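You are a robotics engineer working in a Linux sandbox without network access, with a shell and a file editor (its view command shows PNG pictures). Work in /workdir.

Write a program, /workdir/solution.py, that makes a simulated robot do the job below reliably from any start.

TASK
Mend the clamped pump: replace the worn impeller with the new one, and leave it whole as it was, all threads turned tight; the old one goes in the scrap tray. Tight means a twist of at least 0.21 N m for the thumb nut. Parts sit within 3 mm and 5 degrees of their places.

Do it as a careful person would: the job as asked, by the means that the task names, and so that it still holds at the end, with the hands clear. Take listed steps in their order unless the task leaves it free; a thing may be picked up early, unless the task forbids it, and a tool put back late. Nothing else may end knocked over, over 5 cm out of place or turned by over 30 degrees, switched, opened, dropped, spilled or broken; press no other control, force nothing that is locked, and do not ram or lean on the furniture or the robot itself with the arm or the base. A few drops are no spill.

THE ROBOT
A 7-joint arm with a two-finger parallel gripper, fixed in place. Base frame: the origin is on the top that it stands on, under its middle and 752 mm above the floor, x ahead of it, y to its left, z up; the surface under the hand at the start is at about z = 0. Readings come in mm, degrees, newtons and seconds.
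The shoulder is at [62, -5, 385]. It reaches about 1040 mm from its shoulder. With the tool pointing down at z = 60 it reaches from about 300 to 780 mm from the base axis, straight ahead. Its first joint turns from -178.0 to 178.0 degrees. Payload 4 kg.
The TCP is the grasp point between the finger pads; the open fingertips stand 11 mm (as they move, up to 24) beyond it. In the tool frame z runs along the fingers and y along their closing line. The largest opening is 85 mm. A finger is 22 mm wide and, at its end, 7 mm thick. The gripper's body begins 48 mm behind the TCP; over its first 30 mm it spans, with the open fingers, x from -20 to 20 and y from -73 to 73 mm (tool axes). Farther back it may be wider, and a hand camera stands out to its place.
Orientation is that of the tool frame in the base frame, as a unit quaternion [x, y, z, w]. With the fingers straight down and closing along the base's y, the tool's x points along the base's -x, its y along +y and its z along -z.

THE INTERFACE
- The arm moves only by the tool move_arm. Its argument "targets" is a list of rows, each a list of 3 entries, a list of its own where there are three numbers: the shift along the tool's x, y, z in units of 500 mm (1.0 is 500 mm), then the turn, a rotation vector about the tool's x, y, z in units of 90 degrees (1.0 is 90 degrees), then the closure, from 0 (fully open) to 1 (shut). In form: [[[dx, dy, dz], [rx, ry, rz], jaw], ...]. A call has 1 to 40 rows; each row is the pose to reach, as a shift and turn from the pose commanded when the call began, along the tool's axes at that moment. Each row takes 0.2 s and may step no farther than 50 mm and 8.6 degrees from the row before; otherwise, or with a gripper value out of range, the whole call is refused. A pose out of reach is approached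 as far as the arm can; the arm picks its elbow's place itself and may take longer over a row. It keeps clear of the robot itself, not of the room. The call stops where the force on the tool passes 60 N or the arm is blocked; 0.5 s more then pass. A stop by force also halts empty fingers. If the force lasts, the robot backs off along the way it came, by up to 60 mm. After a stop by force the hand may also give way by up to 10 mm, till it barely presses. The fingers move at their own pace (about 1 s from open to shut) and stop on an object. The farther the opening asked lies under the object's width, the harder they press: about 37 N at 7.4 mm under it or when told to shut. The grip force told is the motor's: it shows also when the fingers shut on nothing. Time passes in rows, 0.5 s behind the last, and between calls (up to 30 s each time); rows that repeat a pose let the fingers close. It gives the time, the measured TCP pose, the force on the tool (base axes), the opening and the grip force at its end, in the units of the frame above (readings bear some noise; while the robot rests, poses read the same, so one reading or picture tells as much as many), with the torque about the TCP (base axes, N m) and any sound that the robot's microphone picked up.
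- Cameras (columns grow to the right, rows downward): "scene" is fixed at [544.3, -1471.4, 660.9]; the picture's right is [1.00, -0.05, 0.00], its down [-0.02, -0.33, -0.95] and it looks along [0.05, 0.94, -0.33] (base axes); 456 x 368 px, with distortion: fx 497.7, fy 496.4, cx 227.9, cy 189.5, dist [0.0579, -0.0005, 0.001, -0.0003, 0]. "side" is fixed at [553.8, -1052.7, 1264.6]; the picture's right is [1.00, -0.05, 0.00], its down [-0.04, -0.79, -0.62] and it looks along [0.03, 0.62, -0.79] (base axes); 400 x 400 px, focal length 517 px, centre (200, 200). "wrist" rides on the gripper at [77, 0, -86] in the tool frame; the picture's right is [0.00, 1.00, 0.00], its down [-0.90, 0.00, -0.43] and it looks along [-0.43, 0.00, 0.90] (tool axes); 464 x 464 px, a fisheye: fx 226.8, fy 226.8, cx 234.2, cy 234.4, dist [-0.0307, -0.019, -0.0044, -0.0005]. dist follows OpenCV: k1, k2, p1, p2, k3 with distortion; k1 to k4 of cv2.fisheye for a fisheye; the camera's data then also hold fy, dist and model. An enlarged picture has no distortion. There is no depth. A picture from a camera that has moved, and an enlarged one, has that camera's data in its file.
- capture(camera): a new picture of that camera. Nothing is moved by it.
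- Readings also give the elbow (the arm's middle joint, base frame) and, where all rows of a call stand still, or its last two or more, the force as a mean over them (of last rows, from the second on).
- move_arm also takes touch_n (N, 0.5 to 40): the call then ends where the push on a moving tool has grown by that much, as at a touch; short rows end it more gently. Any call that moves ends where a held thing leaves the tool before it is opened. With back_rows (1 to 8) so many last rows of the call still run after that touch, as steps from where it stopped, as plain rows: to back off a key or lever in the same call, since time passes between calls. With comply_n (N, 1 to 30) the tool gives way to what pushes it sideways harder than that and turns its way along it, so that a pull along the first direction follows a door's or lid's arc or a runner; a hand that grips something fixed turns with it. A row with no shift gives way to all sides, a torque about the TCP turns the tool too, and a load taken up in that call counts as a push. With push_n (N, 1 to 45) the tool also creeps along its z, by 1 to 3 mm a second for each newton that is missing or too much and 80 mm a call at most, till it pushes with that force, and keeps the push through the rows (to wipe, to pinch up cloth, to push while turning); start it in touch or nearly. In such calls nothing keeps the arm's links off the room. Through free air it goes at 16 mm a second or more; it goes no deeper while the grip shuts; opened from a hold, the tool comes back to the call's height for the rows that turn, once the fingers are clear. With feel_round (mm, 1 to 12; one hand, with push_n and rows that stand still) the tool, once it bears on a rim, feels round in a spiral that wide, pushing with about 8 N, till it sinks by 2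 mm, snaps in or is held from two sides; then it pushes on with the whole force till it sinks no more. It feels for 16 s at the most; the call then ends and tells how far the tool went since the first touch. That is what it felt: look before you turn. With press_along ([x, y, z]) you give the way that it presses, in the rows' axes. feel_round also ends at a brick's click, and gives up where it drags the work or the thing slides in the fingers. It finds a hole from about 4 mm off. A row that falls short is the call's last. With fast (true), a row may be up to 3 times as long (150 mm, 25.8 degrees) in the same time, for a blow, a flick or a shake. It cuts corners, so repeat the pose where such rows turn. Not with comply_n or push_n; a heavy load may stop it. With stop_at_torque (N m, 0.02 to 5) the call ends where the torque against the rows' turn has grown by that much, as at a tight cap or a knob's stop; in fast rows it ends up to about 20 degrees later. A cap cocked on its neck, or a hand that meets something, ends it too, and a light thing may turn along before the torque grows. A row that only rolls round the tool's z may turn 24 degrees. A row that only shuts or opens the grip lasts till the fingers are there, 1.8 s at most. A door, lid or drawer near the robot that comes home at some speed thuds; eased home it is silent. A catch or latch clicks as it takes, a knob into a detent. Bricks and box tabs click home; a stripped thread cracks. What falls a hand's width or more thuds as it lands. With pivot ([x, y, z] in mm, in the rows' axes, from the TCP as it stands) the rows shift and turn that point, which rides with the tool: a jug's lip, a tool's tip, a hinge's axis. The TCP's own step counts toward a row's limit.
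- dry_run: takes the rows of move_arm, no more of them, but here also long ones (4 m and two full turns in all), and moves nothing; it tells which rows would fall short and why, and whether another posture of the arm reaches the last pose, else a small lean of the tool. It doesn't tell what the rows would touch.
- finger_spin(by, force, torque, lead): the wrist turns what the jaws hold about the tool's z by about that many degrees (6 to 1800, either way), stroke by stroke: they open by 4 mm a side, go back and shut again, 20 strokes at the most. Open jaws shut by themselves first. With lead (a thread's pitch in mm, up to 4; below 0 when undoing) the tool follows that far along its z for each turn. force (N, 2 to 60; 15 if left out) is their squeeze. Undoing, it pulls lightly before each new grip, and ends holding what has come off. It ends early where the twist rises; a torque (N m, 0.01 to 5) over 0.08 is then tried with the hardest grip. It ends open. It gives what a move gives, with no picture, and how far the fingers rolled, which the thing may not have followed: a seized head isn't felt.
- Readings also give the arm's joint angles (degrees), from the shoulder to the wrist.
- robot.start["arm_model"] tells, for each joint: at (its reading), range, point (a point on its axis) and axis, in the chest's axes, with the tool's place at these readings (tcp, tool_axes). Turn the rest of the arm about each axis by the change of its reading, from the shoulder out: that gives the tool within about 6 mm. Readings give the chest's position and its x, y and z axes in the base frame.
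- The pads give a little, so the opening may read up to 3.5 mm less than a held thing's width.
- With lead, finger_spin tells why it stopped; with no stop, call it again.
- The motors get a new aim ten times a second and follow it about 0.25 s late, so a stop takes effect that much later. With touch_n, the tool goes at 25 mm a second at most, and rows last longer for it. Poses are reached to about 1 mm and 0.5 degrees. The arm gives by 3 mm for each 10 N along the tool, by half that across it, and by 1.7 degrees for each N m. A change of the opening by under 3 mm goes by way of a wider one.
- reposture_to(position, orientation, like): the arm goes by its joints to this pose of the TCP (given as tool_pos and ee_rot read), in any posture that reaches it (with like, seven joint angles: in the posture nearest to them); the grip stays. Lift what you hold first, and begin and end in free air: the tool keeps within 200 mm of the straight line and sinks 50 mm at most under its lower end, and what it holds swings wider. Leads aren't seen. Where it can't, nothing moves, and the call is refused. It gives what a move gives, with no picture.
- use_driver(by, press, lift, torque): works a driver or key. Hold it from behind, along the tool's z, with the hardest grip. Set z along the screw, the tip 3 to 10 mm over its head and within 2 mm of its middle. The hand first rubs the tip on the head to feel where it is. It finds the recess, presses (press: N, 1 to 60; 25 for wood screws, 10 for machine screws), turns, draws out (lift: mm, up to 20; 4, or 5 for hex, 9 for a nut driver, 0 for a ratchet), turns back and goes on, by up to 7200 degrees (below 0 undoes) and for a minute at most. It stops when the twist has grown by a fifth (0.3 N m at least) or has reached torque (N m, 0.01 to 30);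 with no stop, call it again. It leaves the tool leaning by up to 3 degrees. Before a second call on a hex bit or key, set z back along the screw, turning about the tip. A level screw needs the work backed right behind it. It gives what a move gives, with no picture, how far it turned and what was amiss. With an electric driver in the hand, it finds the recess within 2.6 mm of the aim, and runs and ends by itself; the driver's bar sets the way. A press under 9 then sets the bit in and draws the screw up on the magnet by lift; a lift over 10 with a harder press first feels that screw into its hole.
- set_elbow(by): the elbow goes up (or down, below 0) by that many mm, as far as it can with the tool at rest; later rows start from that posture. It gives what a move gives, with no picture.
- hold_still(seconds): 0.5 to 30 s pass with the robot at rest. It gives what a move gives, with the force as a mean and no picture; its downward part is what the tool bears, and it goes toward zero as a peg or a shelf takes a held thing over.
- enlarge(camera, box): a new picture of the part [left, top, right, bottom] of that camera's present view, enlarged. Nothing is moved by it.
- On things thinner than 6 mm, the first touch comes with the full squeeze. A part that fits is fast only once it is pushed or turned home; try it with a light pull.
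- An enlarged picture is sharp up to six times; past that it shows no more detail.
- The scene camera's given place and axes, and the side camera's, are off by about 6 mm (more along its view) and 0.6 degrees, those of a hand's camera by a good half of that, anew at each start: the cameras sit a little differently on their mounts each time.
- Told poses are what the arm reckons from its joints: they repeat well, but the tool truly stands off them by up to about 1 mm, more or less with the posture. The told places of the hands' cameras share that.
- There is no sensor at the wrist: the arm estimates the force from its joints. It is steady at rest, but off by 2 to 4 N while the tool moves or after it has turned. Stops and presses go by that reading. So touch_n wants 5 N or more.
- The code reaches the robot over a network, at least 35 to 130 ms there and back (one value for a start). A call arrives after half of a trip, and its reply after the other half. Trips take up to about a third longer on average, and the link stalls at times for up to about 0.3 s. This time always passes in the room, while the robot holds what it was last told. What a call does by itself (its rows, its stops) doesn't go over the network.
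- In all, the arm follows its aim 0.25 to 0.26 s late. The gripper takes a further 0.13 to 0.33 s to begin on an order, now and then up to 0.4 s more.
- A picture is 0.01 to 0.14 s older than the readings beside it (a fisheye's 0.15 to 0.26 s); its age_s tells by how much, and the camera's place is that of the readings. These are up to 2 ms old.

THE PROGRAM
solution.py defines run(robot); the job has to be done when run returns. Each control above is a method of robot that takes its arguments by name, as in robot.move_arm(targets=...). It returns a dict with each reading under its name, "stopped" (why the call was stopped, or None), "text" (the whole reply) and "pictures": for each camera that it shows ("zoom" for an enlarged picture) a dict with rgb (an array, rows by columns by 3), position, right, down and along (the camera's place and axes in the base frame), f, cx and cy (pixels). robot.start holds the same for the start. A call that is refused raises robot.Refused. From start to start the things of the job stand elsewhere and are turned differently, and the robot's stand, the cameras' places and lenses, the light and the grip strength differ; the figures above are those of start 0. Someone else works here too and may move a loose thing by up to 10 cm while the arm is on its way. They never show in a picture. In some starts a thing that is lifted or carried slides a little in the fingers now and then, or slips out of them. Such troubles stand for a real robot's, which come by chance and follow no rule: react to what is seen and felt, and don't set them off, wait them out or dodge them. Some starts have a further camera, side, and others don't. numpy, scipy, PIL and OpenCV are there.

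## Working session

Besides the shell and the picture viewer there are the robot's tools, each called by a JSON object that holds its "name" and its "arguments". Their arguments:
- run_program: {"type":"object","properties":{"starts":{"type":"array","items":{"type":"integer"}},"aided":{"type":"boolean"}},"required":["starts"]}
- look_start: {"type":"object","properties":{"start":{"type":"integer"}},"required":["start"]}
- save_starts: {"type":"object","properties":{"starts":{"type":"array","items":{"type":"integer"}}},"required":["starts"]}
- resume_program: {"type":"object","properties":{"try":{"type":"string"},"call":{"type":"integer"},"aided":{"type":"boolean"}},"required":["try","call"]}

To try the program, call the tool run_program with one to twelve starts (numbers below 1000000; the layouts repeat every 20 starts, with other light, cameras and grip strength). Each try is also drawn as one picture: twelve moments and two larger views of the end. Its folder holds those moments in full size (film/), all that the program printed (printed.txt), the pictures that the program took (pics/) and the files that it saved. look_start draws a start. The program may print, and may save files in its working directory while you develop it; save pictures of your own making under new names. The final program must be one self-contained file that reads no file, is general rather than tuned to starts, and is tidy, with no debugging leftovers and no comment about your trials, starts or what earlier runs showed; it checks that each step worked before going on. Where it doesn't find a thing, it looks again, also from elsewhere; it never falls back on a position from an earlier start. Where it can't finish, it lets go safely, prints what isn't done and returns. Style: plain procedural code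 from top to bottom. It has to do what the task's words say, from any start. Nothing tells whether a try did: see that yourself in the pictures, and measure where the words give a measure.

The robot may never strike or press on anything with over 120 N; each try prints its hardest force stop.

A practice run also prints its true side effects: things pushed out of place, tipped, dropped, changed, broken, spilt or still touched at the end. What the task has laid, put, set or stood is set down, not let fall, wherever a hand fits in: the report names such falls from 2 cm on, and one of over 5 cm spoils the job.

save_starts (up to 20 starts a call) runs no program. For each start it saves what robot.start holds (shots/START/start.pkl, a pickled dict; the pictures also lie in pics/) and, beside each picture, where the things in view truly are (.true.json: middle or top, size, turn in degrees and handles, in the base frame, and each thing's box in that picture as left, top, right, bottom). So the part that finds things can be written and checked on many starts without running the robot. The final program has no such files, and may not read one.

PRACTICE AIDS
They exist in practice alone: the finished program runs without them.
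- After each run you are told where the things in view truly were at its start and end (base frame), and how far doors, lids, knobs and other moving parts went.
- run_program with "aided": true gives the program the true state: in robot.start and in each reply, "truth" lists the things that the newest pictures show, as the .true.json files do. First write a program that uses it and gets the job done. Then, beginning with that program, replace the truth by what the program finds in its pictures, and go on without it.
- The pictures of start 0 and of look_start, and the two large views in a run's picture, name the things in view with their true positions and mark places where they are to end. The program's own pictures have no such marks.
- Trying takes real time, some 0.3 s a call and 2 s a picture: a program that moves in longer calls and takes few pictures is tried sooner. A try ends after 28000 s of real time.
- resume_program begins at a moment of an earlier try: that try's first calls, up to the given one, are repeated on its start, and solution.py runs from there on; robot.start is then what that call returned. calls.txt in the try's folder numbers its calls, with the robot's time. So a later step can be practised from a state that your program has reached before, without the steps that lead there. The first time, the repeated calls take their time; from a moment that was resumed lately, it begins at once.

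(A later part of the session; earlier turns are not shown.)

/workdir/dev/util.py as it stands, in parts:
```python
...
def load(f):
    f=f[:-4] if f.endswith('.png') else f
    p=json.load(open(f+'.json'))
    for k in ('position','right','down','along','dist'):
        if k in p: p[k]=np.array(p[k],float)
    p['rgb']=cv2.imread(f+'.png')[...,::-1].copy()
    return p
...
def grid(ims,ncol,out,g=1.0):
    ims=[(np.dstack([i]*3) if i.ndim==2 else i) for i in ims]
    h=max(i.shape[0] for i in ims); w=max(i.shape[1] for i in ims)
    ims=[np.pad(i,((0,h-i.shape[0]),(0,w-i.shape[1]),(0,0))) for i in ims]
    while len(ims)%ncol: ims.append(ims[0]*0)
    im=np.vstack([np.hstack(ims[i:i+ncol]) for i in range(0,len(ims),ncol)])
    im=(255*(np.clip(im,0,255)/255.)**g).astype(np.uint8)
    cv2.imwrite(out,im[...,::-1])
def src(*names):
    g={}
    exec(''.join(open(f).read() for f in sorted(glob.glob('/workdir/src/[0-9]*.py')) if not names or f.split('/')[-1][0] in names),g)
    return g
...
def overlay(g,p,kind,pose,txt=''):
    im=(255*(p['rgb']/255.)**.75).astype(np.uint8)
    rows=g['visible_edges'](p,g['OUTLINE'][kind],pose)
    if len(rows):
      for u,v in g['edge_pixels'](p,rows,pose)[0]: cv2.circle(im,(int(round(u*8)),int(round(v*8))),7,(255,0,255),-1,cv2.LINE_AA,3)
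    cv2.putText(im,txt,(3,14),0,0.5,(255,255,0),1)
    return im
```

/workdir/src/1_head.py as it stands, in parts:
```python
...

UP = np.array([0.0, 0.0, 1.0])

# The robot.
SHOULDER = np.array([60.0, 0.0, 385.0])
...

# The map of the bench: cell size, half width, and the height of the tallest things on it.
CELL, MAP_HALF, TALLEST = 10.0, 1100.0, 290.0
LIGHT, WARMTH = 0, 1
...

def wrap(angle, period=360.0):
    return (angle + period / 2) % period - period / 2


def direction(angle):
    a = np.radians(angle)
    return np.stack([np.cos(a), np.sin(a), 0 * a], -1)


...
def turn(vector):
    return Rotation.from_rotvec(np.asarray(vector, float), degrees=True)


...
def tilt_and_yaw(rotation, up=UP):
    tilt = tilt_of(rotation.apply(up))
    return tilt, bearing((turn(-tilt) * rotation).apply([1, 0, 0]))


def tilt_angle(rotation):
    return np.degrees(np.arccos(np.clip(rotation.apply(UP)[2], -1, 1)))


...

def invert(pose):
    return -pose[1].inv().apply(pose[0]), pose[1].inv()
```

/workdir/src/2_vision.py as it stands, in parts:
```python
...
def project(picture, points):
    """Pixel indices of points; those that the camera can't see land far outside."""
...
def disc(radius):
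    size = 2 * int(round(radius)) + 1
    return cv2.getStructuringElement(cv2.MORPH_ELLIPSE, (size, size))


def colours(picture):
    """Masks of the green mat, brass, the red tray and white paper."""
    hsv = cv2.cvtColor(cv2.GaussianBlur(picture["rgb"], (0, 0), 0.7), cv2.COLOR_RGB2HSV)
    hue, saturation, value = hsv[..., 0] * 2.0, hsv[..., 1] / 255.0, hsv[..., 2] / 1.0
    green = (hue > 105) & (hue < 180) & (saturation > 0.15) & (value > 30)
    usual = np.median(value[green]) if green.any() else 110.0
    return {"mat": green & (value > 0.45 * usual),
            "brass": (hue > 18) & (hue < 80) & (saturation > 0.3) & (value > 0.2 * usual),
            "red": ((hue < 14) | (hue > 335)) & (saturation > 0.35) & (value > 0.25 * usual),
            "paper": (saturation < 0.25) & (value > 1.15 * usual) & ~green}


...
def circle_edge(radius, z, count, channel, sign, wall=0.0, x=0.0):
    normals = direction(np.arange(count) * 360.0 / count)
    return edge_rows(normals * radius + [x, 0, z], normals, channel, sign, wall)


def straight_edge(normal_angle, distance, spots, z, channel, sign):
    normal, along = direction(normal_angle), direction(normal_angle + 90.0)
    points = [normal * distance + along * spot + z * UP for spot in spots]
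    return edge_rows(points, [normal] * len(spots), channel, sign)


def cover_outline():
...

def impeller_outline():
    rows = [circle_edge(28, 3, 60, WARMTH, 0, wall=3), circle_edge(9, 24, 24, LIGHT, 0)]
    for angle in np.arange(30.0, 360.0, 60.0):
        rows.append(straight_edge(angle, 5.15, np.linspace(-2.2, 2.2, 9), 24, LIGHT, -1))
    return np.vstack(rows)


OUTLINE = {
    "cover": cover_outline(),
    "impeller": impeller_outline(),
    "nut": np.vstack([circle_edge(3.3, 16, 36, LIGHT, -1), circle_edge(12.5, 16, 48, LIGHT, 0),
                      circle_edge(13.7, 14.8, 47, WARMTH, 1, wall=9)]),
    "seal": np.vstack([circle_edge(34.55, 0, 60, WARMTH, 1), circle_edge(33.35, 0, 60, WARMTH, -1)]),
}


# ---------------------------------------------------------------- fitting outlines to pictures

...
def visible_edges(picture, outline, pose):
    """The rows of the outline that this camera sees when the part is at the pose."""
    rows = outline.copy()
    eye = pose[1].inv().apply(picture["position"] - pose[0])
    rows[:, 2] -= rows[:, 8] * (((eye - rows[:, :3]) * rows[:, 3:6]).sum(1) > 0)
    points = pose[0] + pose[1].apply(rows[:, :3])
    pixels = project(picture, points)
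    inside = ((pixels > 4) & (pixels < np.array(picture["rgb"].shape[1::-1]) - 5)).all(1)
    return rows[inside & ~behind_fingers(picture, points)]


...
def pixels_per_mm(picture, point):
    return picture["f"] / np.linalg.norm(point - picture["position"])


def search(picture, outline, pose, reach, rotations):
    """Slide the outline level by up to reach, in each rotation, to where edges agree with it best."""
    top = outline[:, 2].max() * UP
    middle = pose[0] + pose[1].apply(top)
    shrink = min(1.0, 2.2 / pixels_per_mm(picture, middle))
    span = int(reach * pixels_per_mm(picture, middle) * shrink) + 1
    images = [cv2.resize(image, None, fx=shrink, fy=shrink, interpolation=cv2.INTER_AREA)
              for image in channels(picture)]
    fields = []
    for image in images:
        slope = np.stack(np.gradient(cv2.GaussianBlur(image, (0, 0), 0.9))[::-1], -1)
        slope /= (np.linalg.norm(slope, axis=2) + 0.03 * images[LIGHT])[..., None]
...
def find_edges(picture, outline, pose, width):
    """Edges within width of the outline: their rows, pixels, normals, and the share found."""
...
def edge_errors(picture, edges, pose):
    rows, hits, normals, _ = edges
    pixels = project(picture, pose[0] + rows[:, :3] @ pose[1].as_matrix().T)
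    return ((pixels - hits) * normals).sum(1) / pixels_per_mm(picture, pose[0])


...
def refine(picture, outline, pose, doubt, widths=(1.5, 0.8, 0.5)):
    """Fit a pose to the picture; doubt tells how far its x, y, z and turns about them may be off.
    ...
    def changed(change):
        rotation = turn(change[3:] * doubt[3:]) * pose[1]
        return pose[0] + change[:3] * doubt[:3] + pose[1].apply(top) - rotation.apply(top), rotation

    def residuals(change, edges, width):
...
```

```bash
cd /workdir && cp -r src src_011 && python3 - <<'E'
import re
s=open('src/1_head.py').read()
a=s.index('# The robot.'); b=s.index('# The map of the bench')
s=s[:a]+'''# The robot: lengths of its links, and how near to and far from the shoulder the wrist may be.
SHOULDER = np.array([60.0, 0.0, 385.0])
UPPER_ARM, FOREARM, HAND = 421.0, 314.0, 310.0
NEAREST, REACH = 250.0, 718.0
PAD, FINGERTIP = 16.0, 24.0
CAMERA_OUT = 77.0
MAX_TWIST, MAX_LEAN = 125.0, 62.0
STAND_LOW, STAND_HIGH, STAND_TOP = np.array([-100.0, -165.0]), np.array([125.0, 215.0]), 105.0

# The pump: heights over the bench, the distance of each stud from the shaft, and the studs' pitch.
DECK_Z, SHAFT_TOP_Z, COVER_TOP_Z, THREAD_Z, STUD_TOP_Z = 172.0, 192.0, 204.0, 210.0, 215.0
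STUD_OUT = 54.0
PITCH = 1.0

# How far the hand turns a nut in one stroke, and the twists (N m) asked for in turn to tighten it.
STROKE = 220.0
TIGHT_TORQUES = (0.34, 0.34, 0.34, 0.3, 0.3, 0.27, 0.27)

# The parts: outer radius, height, and the tilt from which they still settle back on their foot.
RADIUS = {"nut": 14.0, "impeller": 28.0, "cover": 64.0, "tray": 105.0, "pump": 97.0}
HEIGHT = {"nut": 16.0, "impeller": 24.0, "cover": 47.0}
TIPPING = {"nut": 33.0, "impeller": 60.0, "cover": 55.0}
KIND = {"first nut": "nut", "second nut": "nut", "worn impeller": "impeller", "new impeller": "impeller",
        "cover": "cover", "tray": "tray", "pump": "pump"}

# Ways to grip each part, the one for fitting it first: the point between the pads, the width there,
# the hand's headings and its largest lean in the part's axes, and the height that the tips keep over.
ALL_ROUND = np.arange(0.0, 360.0, 15.0)
GRIPS = {
    "nut": [([0, 0, 11], 27.7, ALL_ROUND, 180, -np.inf)],
    "impeller": [([0, 0, 22.5], 19.6, ALL_ROUND, 50, 14), ([0, 0, 3], 55.5, ALL_ROUND, 180, -np.inf)],
    "cover": [([0, 0, 42], 10.0, (90, 270), 50, 34), ([57, 0, 16], 19.0, (0, 180), 180, -np.inf),
              ([-57, 0, 16], 19.0, (0, 180), 180, -np.inf)],
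}

'''+s[b:]
s=s.replace('''def invert(pose):
    return -pose[1].inv().apply(pose[0]), pose[1].inv()
''','''def invert(pose):
    return -pose[1].inv().apply(pose[0]), pose[1].inv()


def placed(points, pose):
    return pose[0] + np.asarray(points, float) @ pose[1].as_matrix().T


def raised(pose, by, up=UP):
    return pose[0] + by * up, pose[1]


def turned_about(pose, point, rotation):
    """The pose turned about one of its own points."""
    return placed(point, pose) - (rotation * pose[1]).apply(point), rotation * pose[1]
''')
s+='''# ---------------------------------------------------------------- shapes, each a list of convex solids

def drum(radius, low, high, x=0.0):
    ring = radius * direction(ALL_ROUND) + [x, 0, 0]
    return np.vstack([ring + low * UP, ring + high * UP])


def block(low, high):
    x, y = [np.linspace(a, b, int((b - a) / 8) + 2) for a, b in zip(low[:2], high[:2])]
    return np.stack(np.meshgrid(x, y, [low[2], high[2]]), -1).reshape(-1, 3)


SOLIDS = {
    "nut": [drum(8, 0, 5), drum(13.8, 5, 15.5)],
    "impeller": [drum(28, 0, 3), drum(24, 3, 12), drum(10, 12, 24)],
    "cover": [drum(43, 0, 32), drum(9.5, 0, 32, STUD_OUT), drum(9.5, 0, 32, -STUD_OUT),
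              block([-5, -21, 32], [5, 21, 47])],
    "tray": [block([-80, -65, -4], [80, 65, 0]),
             block([-80, -65, 0], [80, -59, 31]), block([-80, 59, 0], [80, 65, 31]),
             block([-80, -65, 0], [-74, 65, 31]), block([74, -65, 0], [80, 65, 31])],
    "pump": [drum(45, -10, 0), drum(5, 0, 20), drum(3, 0, 43, STUD_OUT), drum(3, 0, 43, -STUD_OUT),
             block([-64, -10, -10], [64, 10, 0]), block([-13, -75, -164], [13, -48, -22]),
             block([-70, -85, -172], [70, 55, -164])],
}


def surface(kind, pose):
    return placed(np.vstack(SOLIDS[kind]), pose)


def lowest(kind, pose):
    return surface(kind, pose)[:, 2].min()


'''
open('src/1_head.py','w').write(s)

s=open('src/2_vision.py').read()
s=s.replace("pose[0] + pose[1].apply(rows[:, :3])","placed(rows[:, :3], pose)").replace("pose[0] + rows[:, :3] @ pose[1].as_matrix().T","placed(rows[:, :3], pose)").replace("middle = pose[0] + pose[1].apply(top)","middle = placed(top, pose)")
s=s.replace('''        rotation = turn(change[3:] * doubt[3:]) * pose[1]
        return pose[0] + change[:3] * doubt[:3] + pose[1].apply(top) - rotation.apply(top), rotation
''','''        return turned_about((pose[0] + change[:3] * doubt[:3], pose[1]), top, turn(change[3:] * doubt[3:]))
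''')
s=s.replace('''    "seal": np.vstack([circle_edge(34.55, 0, 60, WARMTH, 1), circle_edge(33.35, 0, 60, WARMTH, -1)]),
}''','''}
NUT_BOSS = np.vstack([circle_edge(8, 16, 36, LIGHT, 0), circle_edge(4.9, 16, 36, LIGHT, 0)])''')
s=s.rstrip('\n')+'''


def yawed(rotation, kind, span=90):
    """The rotation turned about its own axis through the yaws in which the part looks different."""
    yaws = {"nut": [0], "impeller": range(-30, 30, 6), "cover": range(-span, span + 1, 3)}[kind]
    return [rotation * turn(yaw * UP) for yaw in yaws]


def is_upside_down(picture, kind, pose):
    """Whether what looks like the top of a nut at this pose shows the boss of its underside."""
    return kind == "nut" and find_edges(picture, NUT_BOSS, pose, 0.7)[3] > 0.5


def fit_upright(picture, kind, guess, reach):
    """The pose of a part that stands upright near the guess and at its height, or None."""
    pose = search(picture, OUTLINE[kind], guess, reach, yawed(guess[1], kind))
    pose, quality = refine(picture, OUTLINE[kind], pose, np.array([3, 3, 0.5, 0.2, 0.2, 5]))
    if (quality < 0.55 or abs(pose[0][2] - guess[0][2]) > 5 or tilt_angle(pose[1]) > 4
            or is_upside_down(picture, kind, pose)):
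        return None
    eye, top = picture["position"], OUTLINE[kind][:, 2].max() * UP
    ray = placed(top, pose) - eye
    return eye + ray * (guess[0][2] + top[2] - eye[2]) / ray[2] - top, turn(tilt_and_yaw(pose[1])[1] * UP)


def fit_freely(picture, kind, guesses, reach):
    """The pose of a part that shows its top and lies near one of the guesses, or None."""
    best, best_quality = None, 0.5
    for guess in guesses:
        pose = search(picture, OUTLINE[kind], guess, reach, yawed(guess[1], kind, 12))
        pose, quality = refine(picture, OUTLINE[kind], pose, np.array([3, 3, 3, 4, 4, 4]))
        if quality > best_quality:
            best, best_quality = pose, quality
        if best_quality > 0.7:
            break
    if best is not None and is_upside_down(picture, kind, best):
        return turned_about(best, HEIGHT[kind] / 2 * UP, turn(best[1].apply([180, 0, 0])))
    return best


# ---------------------------------------------------------------- fitting silhouettes to pictures

def silhouette(picture, kind, pose):
    mask = np.zeros(picture["rgb"].shape[:2], np.uint8)
    for solid in SOLIDS[kind]:
        pixels = np.rint(project(picture, placed(solid, pose))).astype(np.int32)
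        cv2.fillConvexPoly(mask, cv2.convexHull(pixels), 1)
    return mask


def evidence(picture, kind, neighbours):
    """How much each pixel's colour speaks for (up to 1) or against (down to -1) a part of this kind."""
    masks = colours(picture)
    ground = masks["green"] | masks["red"]
    grey = ~(ground | masks["brass"])
    if kind == "cover":
        image = np.where(grey, 1.0, -1.0)
    else:
        image = 1.0 * masks["brass"] - ground + max(-0.5, 0.6 - 3 * grey.mean()) * grey
    for other, pose in neighbours:
        image[(silhouette(picture, other, pose) > 0) & (image > 0)] = 0
    return image.astype(np.float32)


def fit_silhouettes(pictures, kind, place, neighbours):
    """The pose of a part that lies in any way near the place, from views from several sides, or None."""
    views = [(picture, evidence(picture, kind, neighbours)) for picture in pictures]
    middle = HEIGHT[kind] / 2 * UP

    def scored(pose):
        pose, total = raised(pose, max(0.0, -lowest(kind, pose))), 0.0
        for picture, image in views:
            mask = silhouette(picture, kind, pose)
            total += cv2.mean(image, mask)[0] * cv2.countNonZero(mask) / pixels_per_mm(picture, pose[0]) ** 2
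        return total, pose

    def climb(best, step):
        for _ in range(8):
            before = best[0]
            for axis in np.vstack([np.eye(3), -np.eye(3)]):
                tipped = turned_about(best[1], middle, turn(np.degrees(step / RADIUS[kind]) * axis))
                best = max(best, scored(tipped), scored(raised(best[1], step, axis)), key=first)
            if best[0] == before:
                break
        return best

    beam = [scored(turned_about((place, UNTURNED), middle, way)) for way in Rotation.create_group("I")]
    for share, keep in ((0.3, 24), (0.15, 10), (0.07, 4), (0.03, 2), (0.015, 1)):
        beam = sorted((climb(entry, share * RADIUS[kind]) for entry in beam), key=first)[-keep:]
    pose, contrasts = beam[0][1], []
    for picture, image in views:
        mask = silhouette(picture, kind, pose)
        around = cv2.dilate(mask, disc(4 * pixels_per_mm(picture, pose[0]))) - mask
        contrasts.append(cv2.mean(image, mask)[0] - cv2.mean(np.maximum(image, 0), around)[0])
    return pose if np.median(contrasts) > 0.5 else None


'''
open('src/2_vision.py','w').write(s)
s=open('src/1_head.py').read()
s=s.replace('''UP = np.array([0.0, 0.0, 1.0])
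''','''UP = np.array([0.0, 0.0, 1.0])
UNTURNED = Rotation.identity()
''').replace('''def wrap(angle''','''def first(entry):
    return entry[0]


def wrap(angle''')
open('src/1_head.py','w').write(s)
s=open('src/2_vision.py').read()
s=s.replace('''    """Masks of the green mat, brass, the red tray and white paper."""''','''    """Masks of anything green, the well lit mat, brass, the red tray and white paper."""''').replace('''    return {"mat": green &''','''    return {"green": green,
            "mat": green &''')
open('src/2_vision.py','w').write(s)
E
cd dev && cat > t6.py <<'E'
from util import *
import time
g=src('1','2'); ims=[]
for d,tag,kind,word,near in (('016','imp_down','impeller','new',(395,-421)),('016','nut_down','nut','nut',(400,-369)),('016','nut_side','nut','nut',(546,-366)),('017','nut_down','nut','nut',(299,-334)),('017','cover_down','cover','cover',(519,-332))):
    P=[pickle.load(open(f'../runs/{d}_start1/shot_{tag}_{t}.pkl','rb')) for t in (0,110,-110)]
    tr=min([t for t in P[0][1] if word in t['name']],key=lambda t:np.hypot(*(np.array(t['centre'][:2])-near)))
    P=[p[0] for p in P]; t=time.time()
    nb=[('nut',(np.array([400,-369,0.]),Rot.identity()))] if kind=='impeller' else []
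    pose=g['fit_silhouettes'](P,kind,np.array([near[0]+8,near[1]-6,0.]),nb)
    print(tag,tr['centre'],tr['tilt'],tr['yaw'],'->',pose and (g['placed']([0,0,g['HEIGHT'][kind]/2],pose),g['tilt_angle'](pose[1]),g['lowest'](kind,pose)),time.time()-t)
    far=pickle.load(open(f'../runs/{d}_start1/shot_{tag}_far.pkl','rb'))[0]
    for p in P+[far]:
        gs=(np.array([*near,0.]),Rot.identity())
        q=g['search'](p,g['OUTLINE'][kind],gs,20,g['yawed'](gs[1],kind)); q,ql=g['refine'](p,g['OUTLINE'][kind],q,np.array([3,3,.5,.2,.2,5]))
        print('   upright',g['fit_upright'](p,kind,gs,20) is not None,round(ql,2),q[0],'boss',round(g['find_edges'](p,g['NUT_BOSS'],q,.7)[3],2))
    for p in P:
        im=p['rgb'].copy()
        if pose: cv2.drawContours(im,cv2.findContours(g['silhouette'](p,kind,pose),0,1)[0],-1,(255,0,255),2)
        ims.append(cv2.resize(im,(260,260)))
grid(ims,6,'/tmp/a.png',.7)
v=[]
for f in sorted(glob.glob('../runs/011_*/fit_*.pkl')):
    p,kind,guess,r,caller,truth=pickle.load(open(f,'rb'))
    if kind=='nut' and r[1]>.5: v.append((round(g['find_edges'](p,g['NUT_BOSS'],r[0],.7)[3],2),round(g['pixels_per_mm'](p,r[0][0]),1),f[12:],caller))
print(len(v),sorted(v)[-12:])
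E
python3 t6.py
```

```text
imp_down [395.0, -421.0, 16.0] 146 -72.0 -> (array([ 385.36, -426.16,   26.41]), np.float64(37.20728649605844), np.float64(3.552713678800501e-15)) 2.4172489643096924
   upright False 0.21 [ 388.2  -426.      0.12] boss 0.36
   upright False 0.2 [ 387.9  -425.39   -0.42] boss 0.5
   upright False 0.41 [ 389.45 -423.79    0.4 ] boss 0.67
   upright False 0.19 [ 389.96 -424.1     0.08] boss 0.6
nut_down [400.0, -369.0, 8.0] 0 -129.0 -> (array([ 399.81, -370.59,    8.65]), np.float64(4.857270722818706), np.float64(4.6629367034256575e-15)) 2.132349967956543
   upright True 0.69 [ 400.24 -370.69   -0.  ] boss 0.0
   upright True 0.72 [ 399.94 -370.62   -0.1 ] boss 0.0
   upright True 0.72 [ 400.25 -370.48   -0.05] boss 0.0
   upright True 0.69 [ 400.06 -370.88   -0.04] boss 0.0
nut_side [546.0, -366.0, 14.0] 90 141.0 -> (array([ 545.6 , -367.24,   13.94]), np.float64(89.98812631838908), np.float64(0.20312254224897153)) 1.9871909618377686
   upright False 0.17 [ 547.35 -363.61   -0.02] boss 0.49
   upright False 0.32 [ 544.88 -365.94   -0.12] boss 0.57
   upright False 0.18 [ 543.1  -365.86    0.21] boss 0.68
   upright False 0.15 [ 542.09 -368.75   -0.01] boss 0.58
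nut_down [299.0, -334.0, 8.0] 180 30.0 -> (array([ 299.02, -335.8 ,    8.78]), np.float64(5.916710067522116), np.float64(1.2212453270876722e-15)) 1.9574642181396484
   upright False 0.49 [ 300.09 -337.01    0.41] boss 0.53
   upright False 0.48 [ 299.87 -334.39    0.5 ] boss 0.56
   upright False 0.48 [ 297.76 -335.82    0.36] boss 0.53
   upright False 0.4 [ 299.21 -336.14    0.41] boss 0.89
cover_down [519.0, -332.0, 24.0] 0 131.0 -> (array([ 518.36, -332.88,   23.5 ]), np.float64(0.0), np.float64(0.0)) 2.5611062049865723
   upright True 0.98 [ 518.59 -333.54    0.02] boss 0.43
   upright True 0.98 [ 518.28 -333.18    0.15] boss 0.32
   upright True 0.99 [ 518.53 -332.99    0.35] boss 0.35
   upright True 1.0 [ 518.57 -333.79    0.04] boss 0.36
91 [(np.float64(0.19), np.float64(6.9), 'start5/fit_0211.pkl', 'fit_upright'), (np.float64(0.19), np.float64(9.5), 'start5/fit_0102.pkl', 'check_grip'), (np.float64(0.21), np.float64(9.3), 'start10/fit_0249.pkl', 'check_grip'), (np.float64(0.21), np.float64(9.4), 'start9/fit_0070.pkl', 'check_grip'), (np.float64(0.29), np.float64(8.3), 'start5/fit_0260.pkl', 'fit_upright'), (np.float64(0.43), np.float64(9.3), 'start9/fit_0114.pkl', 'check_grip'), (np.float64(0.53), np.float64(7.8), 'start3/fit_0270.pkl', 'fit_upright'), (np.float64(0.58), np.float64(8.9), 'start3/fit_0120.pkl', 'check_grip'), (np.float64(0.61), np.float64(6.9), 'start3/fit_0273.pkl', 'fit_upright'), (np.float64(0.62), np.float64(6.9), 'start3/fit_0218.pkl', 'fit_upright'), (np.float64(0.62), np.float64(7.8), 'start3/fit_0322.pkl', 'fit_upright'), (np.float64(0.74), np.float64(8.8), 'start3/fit_0079.pkl', 'check_grip')]
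```

View /tmp/a.png

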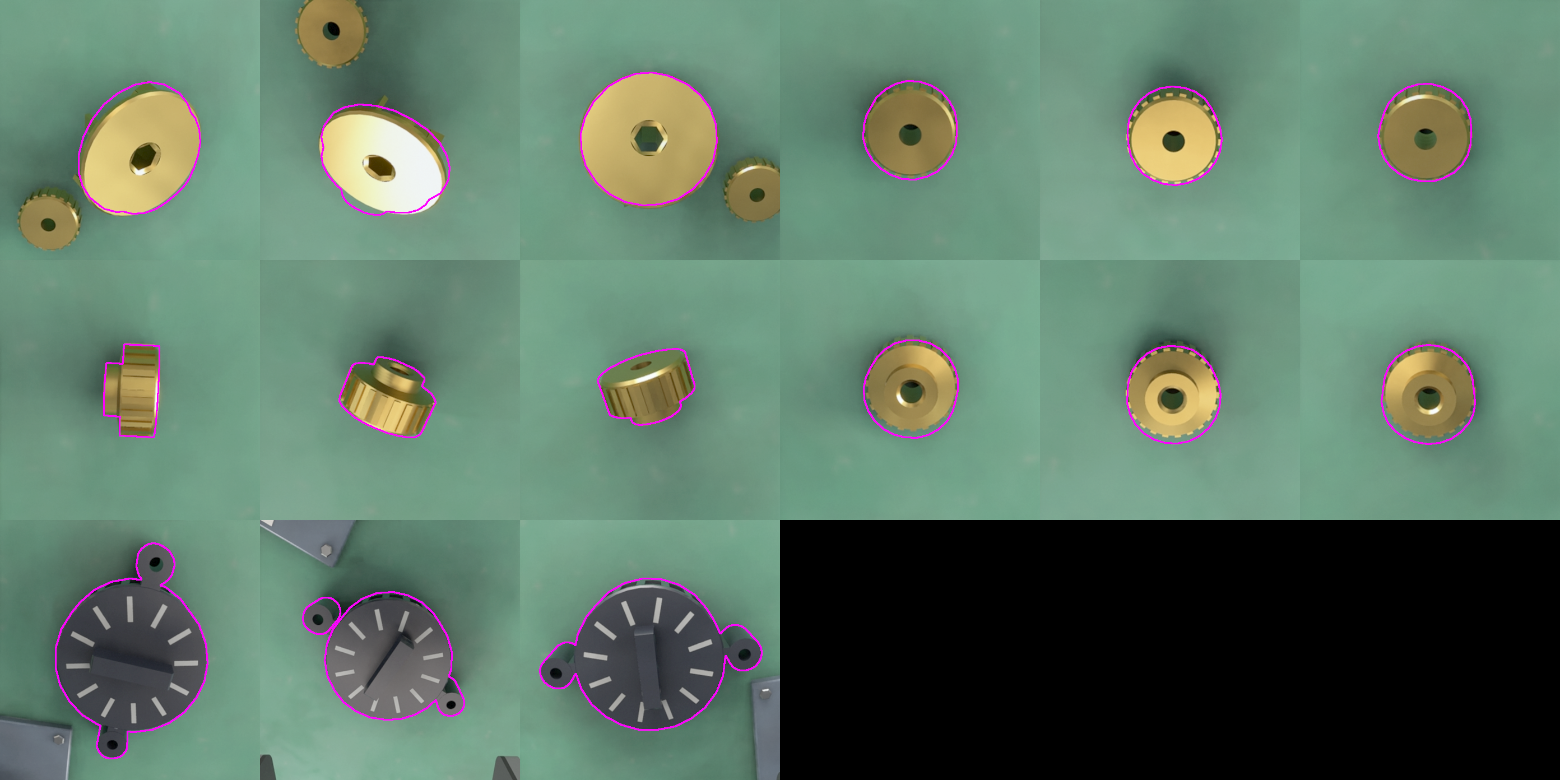

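```bash
cd /workdir && python3 - <<'E'
s=open('src/2_vision.py').read()
a=s.index('def impeller_outline'); b=s.index('# ---------------------------------------------------------------- fitting outlines')
s=s[:a]+'''def bore_edges(z):
    return [straight_edge(angle, 5.15, np.linspace(-2.2, 2.2, 9), z, LIGHT, -1) for angle in range(30, 360, 60)]


OUTLINE = {
    "cover": cover_outline(),
    "impeller": np.vstack([circle_edge(28, 3, 60, WARMTH, 0, wall=3), circle_edge(9, 24, 24, LIGHT, 0),
                           *bore_edges(24)]),
    "nut": np.vstack([circle_edge(3.3, 16, 36, LIGHT, -1), circle_edge(12.5, 16, 48, LIGHT, 0),
                      circle_edge(13.7, 14.8, 47, WARMTH, 1, wall=9)]),
}

# What shows of a part that has been turned over about its waist.
UNDERSIDE = {
    "impeller": np.vstack([circle_edge(27.7, 10, 60, WARMTH, 0, wall=3), circle_edge(7.4, 10, 36, LIGHT, 0),
                           *bore_edges(8.5)]),
    "nut": np.vstack([circle_edge(3.3, 14.5, 30, LIGHT, -1), circle_edge(4.9, 16, 24, LIGHT, 0),
                      circle_edge(8, 16, 36, LIGHT, 0), circle_edge(13.6, 11, 47, WARMTH, 1)]),
}


'''+s[b:]
a=s.index('def is_upside_down'); b=s.index('# ---------------------------------------------------------------- fitting silh')
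s=s[:a]+'''def turned_over(kind, pose):
    return turned_about(pose, WAIST[kind] * UP, turn(pose[1].apply([180, 0, 0])))


def fit_underside(picture, kind, guess):
    """The pose and the quality of the fit, if the part near the guess is in truth turned over."""
    if kind not in UNDERSIDE:
        return guess, 0.0
    pose = search(picture, UNDERSIDE[kind], guess, 6, yawed(guess[1], kind))
    pose, quality = refine(picture, UNDERSIDE[kind], pose, np.array([3, 3, 3, 4, 4, 4]))
    return turned_over(kind, pose), quality


def fit_upright(picture, kind, guess, reach):
    """The pose of a part that stands upright near the guess and at its height, or None."""
    pose = search(picture, OUTLINE[kind], guess, reach, yawed(guess[1], kind))
    pose, quality = refine(picture, OUTLINE[kind], pose, np.array([3, 3, 0.5, 0.2, 0.2, 5]))
    if (quality < 0.55 or abs(pose[0][2] - guess[0][2]) > 5 or tilt_angle(pose[1]) > 4
            or fit_underside(picture, kind, pose)[1] > quality):
        return None
    eye, top = picture["position"], OUTLINE[kind][:, 2].max() * UP
    ray = placed(top, pose) - eye
    return eye + ray * (guess[0][2] + top[2] - eye[2]) / ray[2] - top, turn(tilt_and_yaw(pose[1])[1] * UP)


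def fit_freely(picture, kind, guesses, reach):
    """The pose of a part that shows one of its faces and lies near one of the guesses, or None."""
    best = None, 0.5
    for guess in guesses:
        pose = search(picture, OUTLINE[kind], guess, reach, yawed(guess[1], kind, 12))
        top = refine(picture, OUTLINE[kind], pose, np.array([3, 3, 3, 4, 4, 4]))
        best = max(best, top, fit_underside(picture, kind, guess), key=lambda fit: fit[1])
        if best[1] > 0.7:
            break
    return best[0]


'''+s[b:]
open('src/2_vision.py','w').write(s)
s=open('src/1_head.py').read()
s=s.replace('''# The parts: outer radius, height, and the tilt from which they still settle back on their foot.''','''# The things: outer radius, height, height of the waist, and the tilt from which they settle upright.''').replace('''TIPPING = ''','''WAIST = {"nut": 8.0, "impeller": 5.0, "cover": 16.0}
TIPPING = ''')
open('src/1_head.py','w').write(s)
E
cd dev && cat > t7.py <<'E'
from util import *
g=src('1','2'); ims=[]
for d,tag,kind,gs in (('016','imp_down','impeller',None),('017','nut_down','nut',(np.array([299,-335.8,0.]),Rot.identity()))):
    P=[pickle.load(open(f'../runs/{d}_start1/shot_{tag}_{t}.pkl','rb'))[0] for t in (0,110,-110,'far')]
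    if gs is None: gs=g['fit_silhouettes'](P[:3],kind,np.array([400,-425,0.]),[('nut',(np.array([400,-369,0.]),Rot.identity()))])
    for p in P:
        q=g['search'](p,g['OUTLINE'][kind],gs,8,g['yawed'](gs[1],kind)); q,ql=g['refine'](p,g['OUTLINE'][kind],q,np.array([3,3,3,4,4,4]))
        u,qu=g['fit_underside'](p,kind,gs)
        print(tag,'top',round(ql,2),'under',round(qu,2),g['placed']([0,0,g['HEIGHT'][kind]/2],u),round(g['tilt_angle'](u[1])))
        g['OUTLINE']['x']=g['UNDERSIDE'][kind]
        im=overlay(g,p,'x',g['turned_over'](kind,u)); ims.append(cv2.resize(im[80:-80,80:-80],(380,380)))
grid(ims,4,'/tmp/a.png')
if len(sys.argv)>1:
  v={'nut':[],'impeller':[]}
  for f in sorted(glob.glob('../runs/011_*/fit_*.pkl')):
    p,kind,guess,r,caller,truth=pickle.load(open(f,'rb'))
    if kind in v and r[1]>.5:
        u=g['fit_underside'](p,kind,r[0])[1]; v[kind].append((float(round(r[1]-u,2)),float(round(r[1],2)),f[12:-4],caller))
  for k in v: print(k,len(v[k]),sorted(v[k])[:6], sorted(x[1] for x in v[k])[:8])
E
python3 t7.py 1
```

```text
imp_down top 0.34 under 0.8 [ 394.24 -421.77   13.08] 145
imp_down top 0.38 under 0.68 [ 394.39 -422.8    14.31] 145
imp_down top 0.43 under 0.89 [ 395.08 -421.87   17.2 ] 143
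imp_down top 0.34 under 0.79 [ 395.07 -422.64   14.65] 145
nut_down top 0.53 under 0.63 [ 298.56 -335.02    5.52] 178
nut_down top 0.6 under 0.56 [ 299.52 -335.05   10.18] 179
nut_down top 0.53 under 0.65 [ 300.35 -335.02    5.33] 177
nut_down top 0.5 under 0.56 [ 299.31 -336.14    6.77] 180
nut 91 [(0.12, 0.63, 'start5/fit_0260', 'fit_upright'), (0.21, 0.8, 'start3/fit_0273', 'fit_upright'), (0.27, 0.69, 'start6/fit_0070', 'fit_upright'), (0.27, 0.78, 'start3/fit_0322', 'fit_upright'), (0.28, 0.66, 'start6/fit_0128', 'fit_upright'), (0.28, 0.73, 'start10/fit_0241', 'fit_upright')] [0.63, 0.66, 0.69, 0.73, 0.73, 0.73, 0.74, 0.75]
impeller 70 [(0.22, 0.75, 'start10/fit_0163', 'fit_upright'), (0.22, 0.75, 'start9/fit_0174', 'fit_upright'), (0.23, 0.73, 'start3/fit_0025', 'fit_upright'), (0.3, 0.74, 'start3/fit_0196', 'fit_upright'), (0.31, 0.73, 'start6/fit_0022', 'fit_upright'), (0.31, 0.77, 'start5/fit_0023', 'fit_upright')] [0.67, 0.71, 0.73, 0.73, 0.73, 0.74, 0.74, 0.74]
```

View /tmp/a.png

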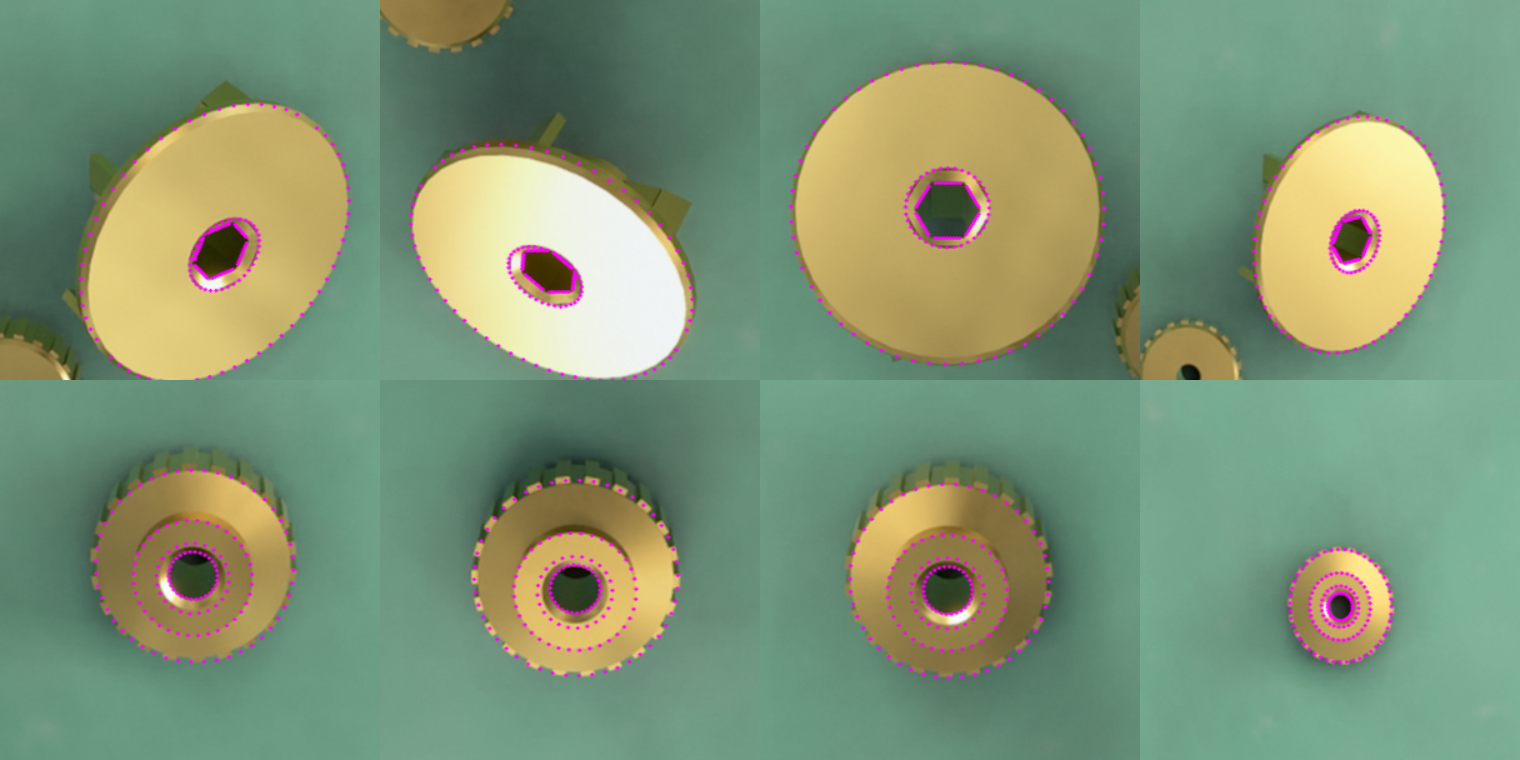

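```bash
cd /workdir/dev && cat > t8.py <<'E'
from util import *
g=src('1','2'); ce=g['circle_edge']
P=[pickle.load(open(f'../runs/017_start1/shot_nut_down_{t}.pkl','rb'))[0] for t in (0,110,-110,'far')]
gs=(np.array([299,-335.8,0.]),Rot.identity())
def q(v):
    o=np.vstack([ce(v[0],v[1],24,0,0),ce(v[2],16,30,0,0),ce(v[3],16,36,0,0),ce(v[4],v[5],47,1,1)])
    return [g['refine'](p,o,g['search'](p,o,gs,4,[gs[1]]),np.array([3,3,.1,.2,.2,4]))[1] for p in P]
v=[3.3,14.5,4.9,8,13.6,11]
for it in range(2):
  for i,rg in ((2,np.arange(4,5.1,.2)),(3,np.arange(7.2,8.5,.2)),(4,np.arange(12.8,14.1,.2)),(5,[10,11,12,13]),(0,[3.1,3.2,3.3,3.4]),(1,[14,14.5,15])):
    sc=[np.mean(q(v[:i]+[x]+v[i+1:])) for x in rg]; v[i]=float(rg[int(np.argmax(sc))])
  print(np.array(v),np.array(q(v)))
E
python3 t8.py
```

```text
[ 3.3 15.   4.4  8.2 13.4 11. ] [0.88 0.82 0.82 0.75]
[ 3.3 15.   4.4  8.2 13.4 11. ] [0.88 0.82 0.82 0.75]
```

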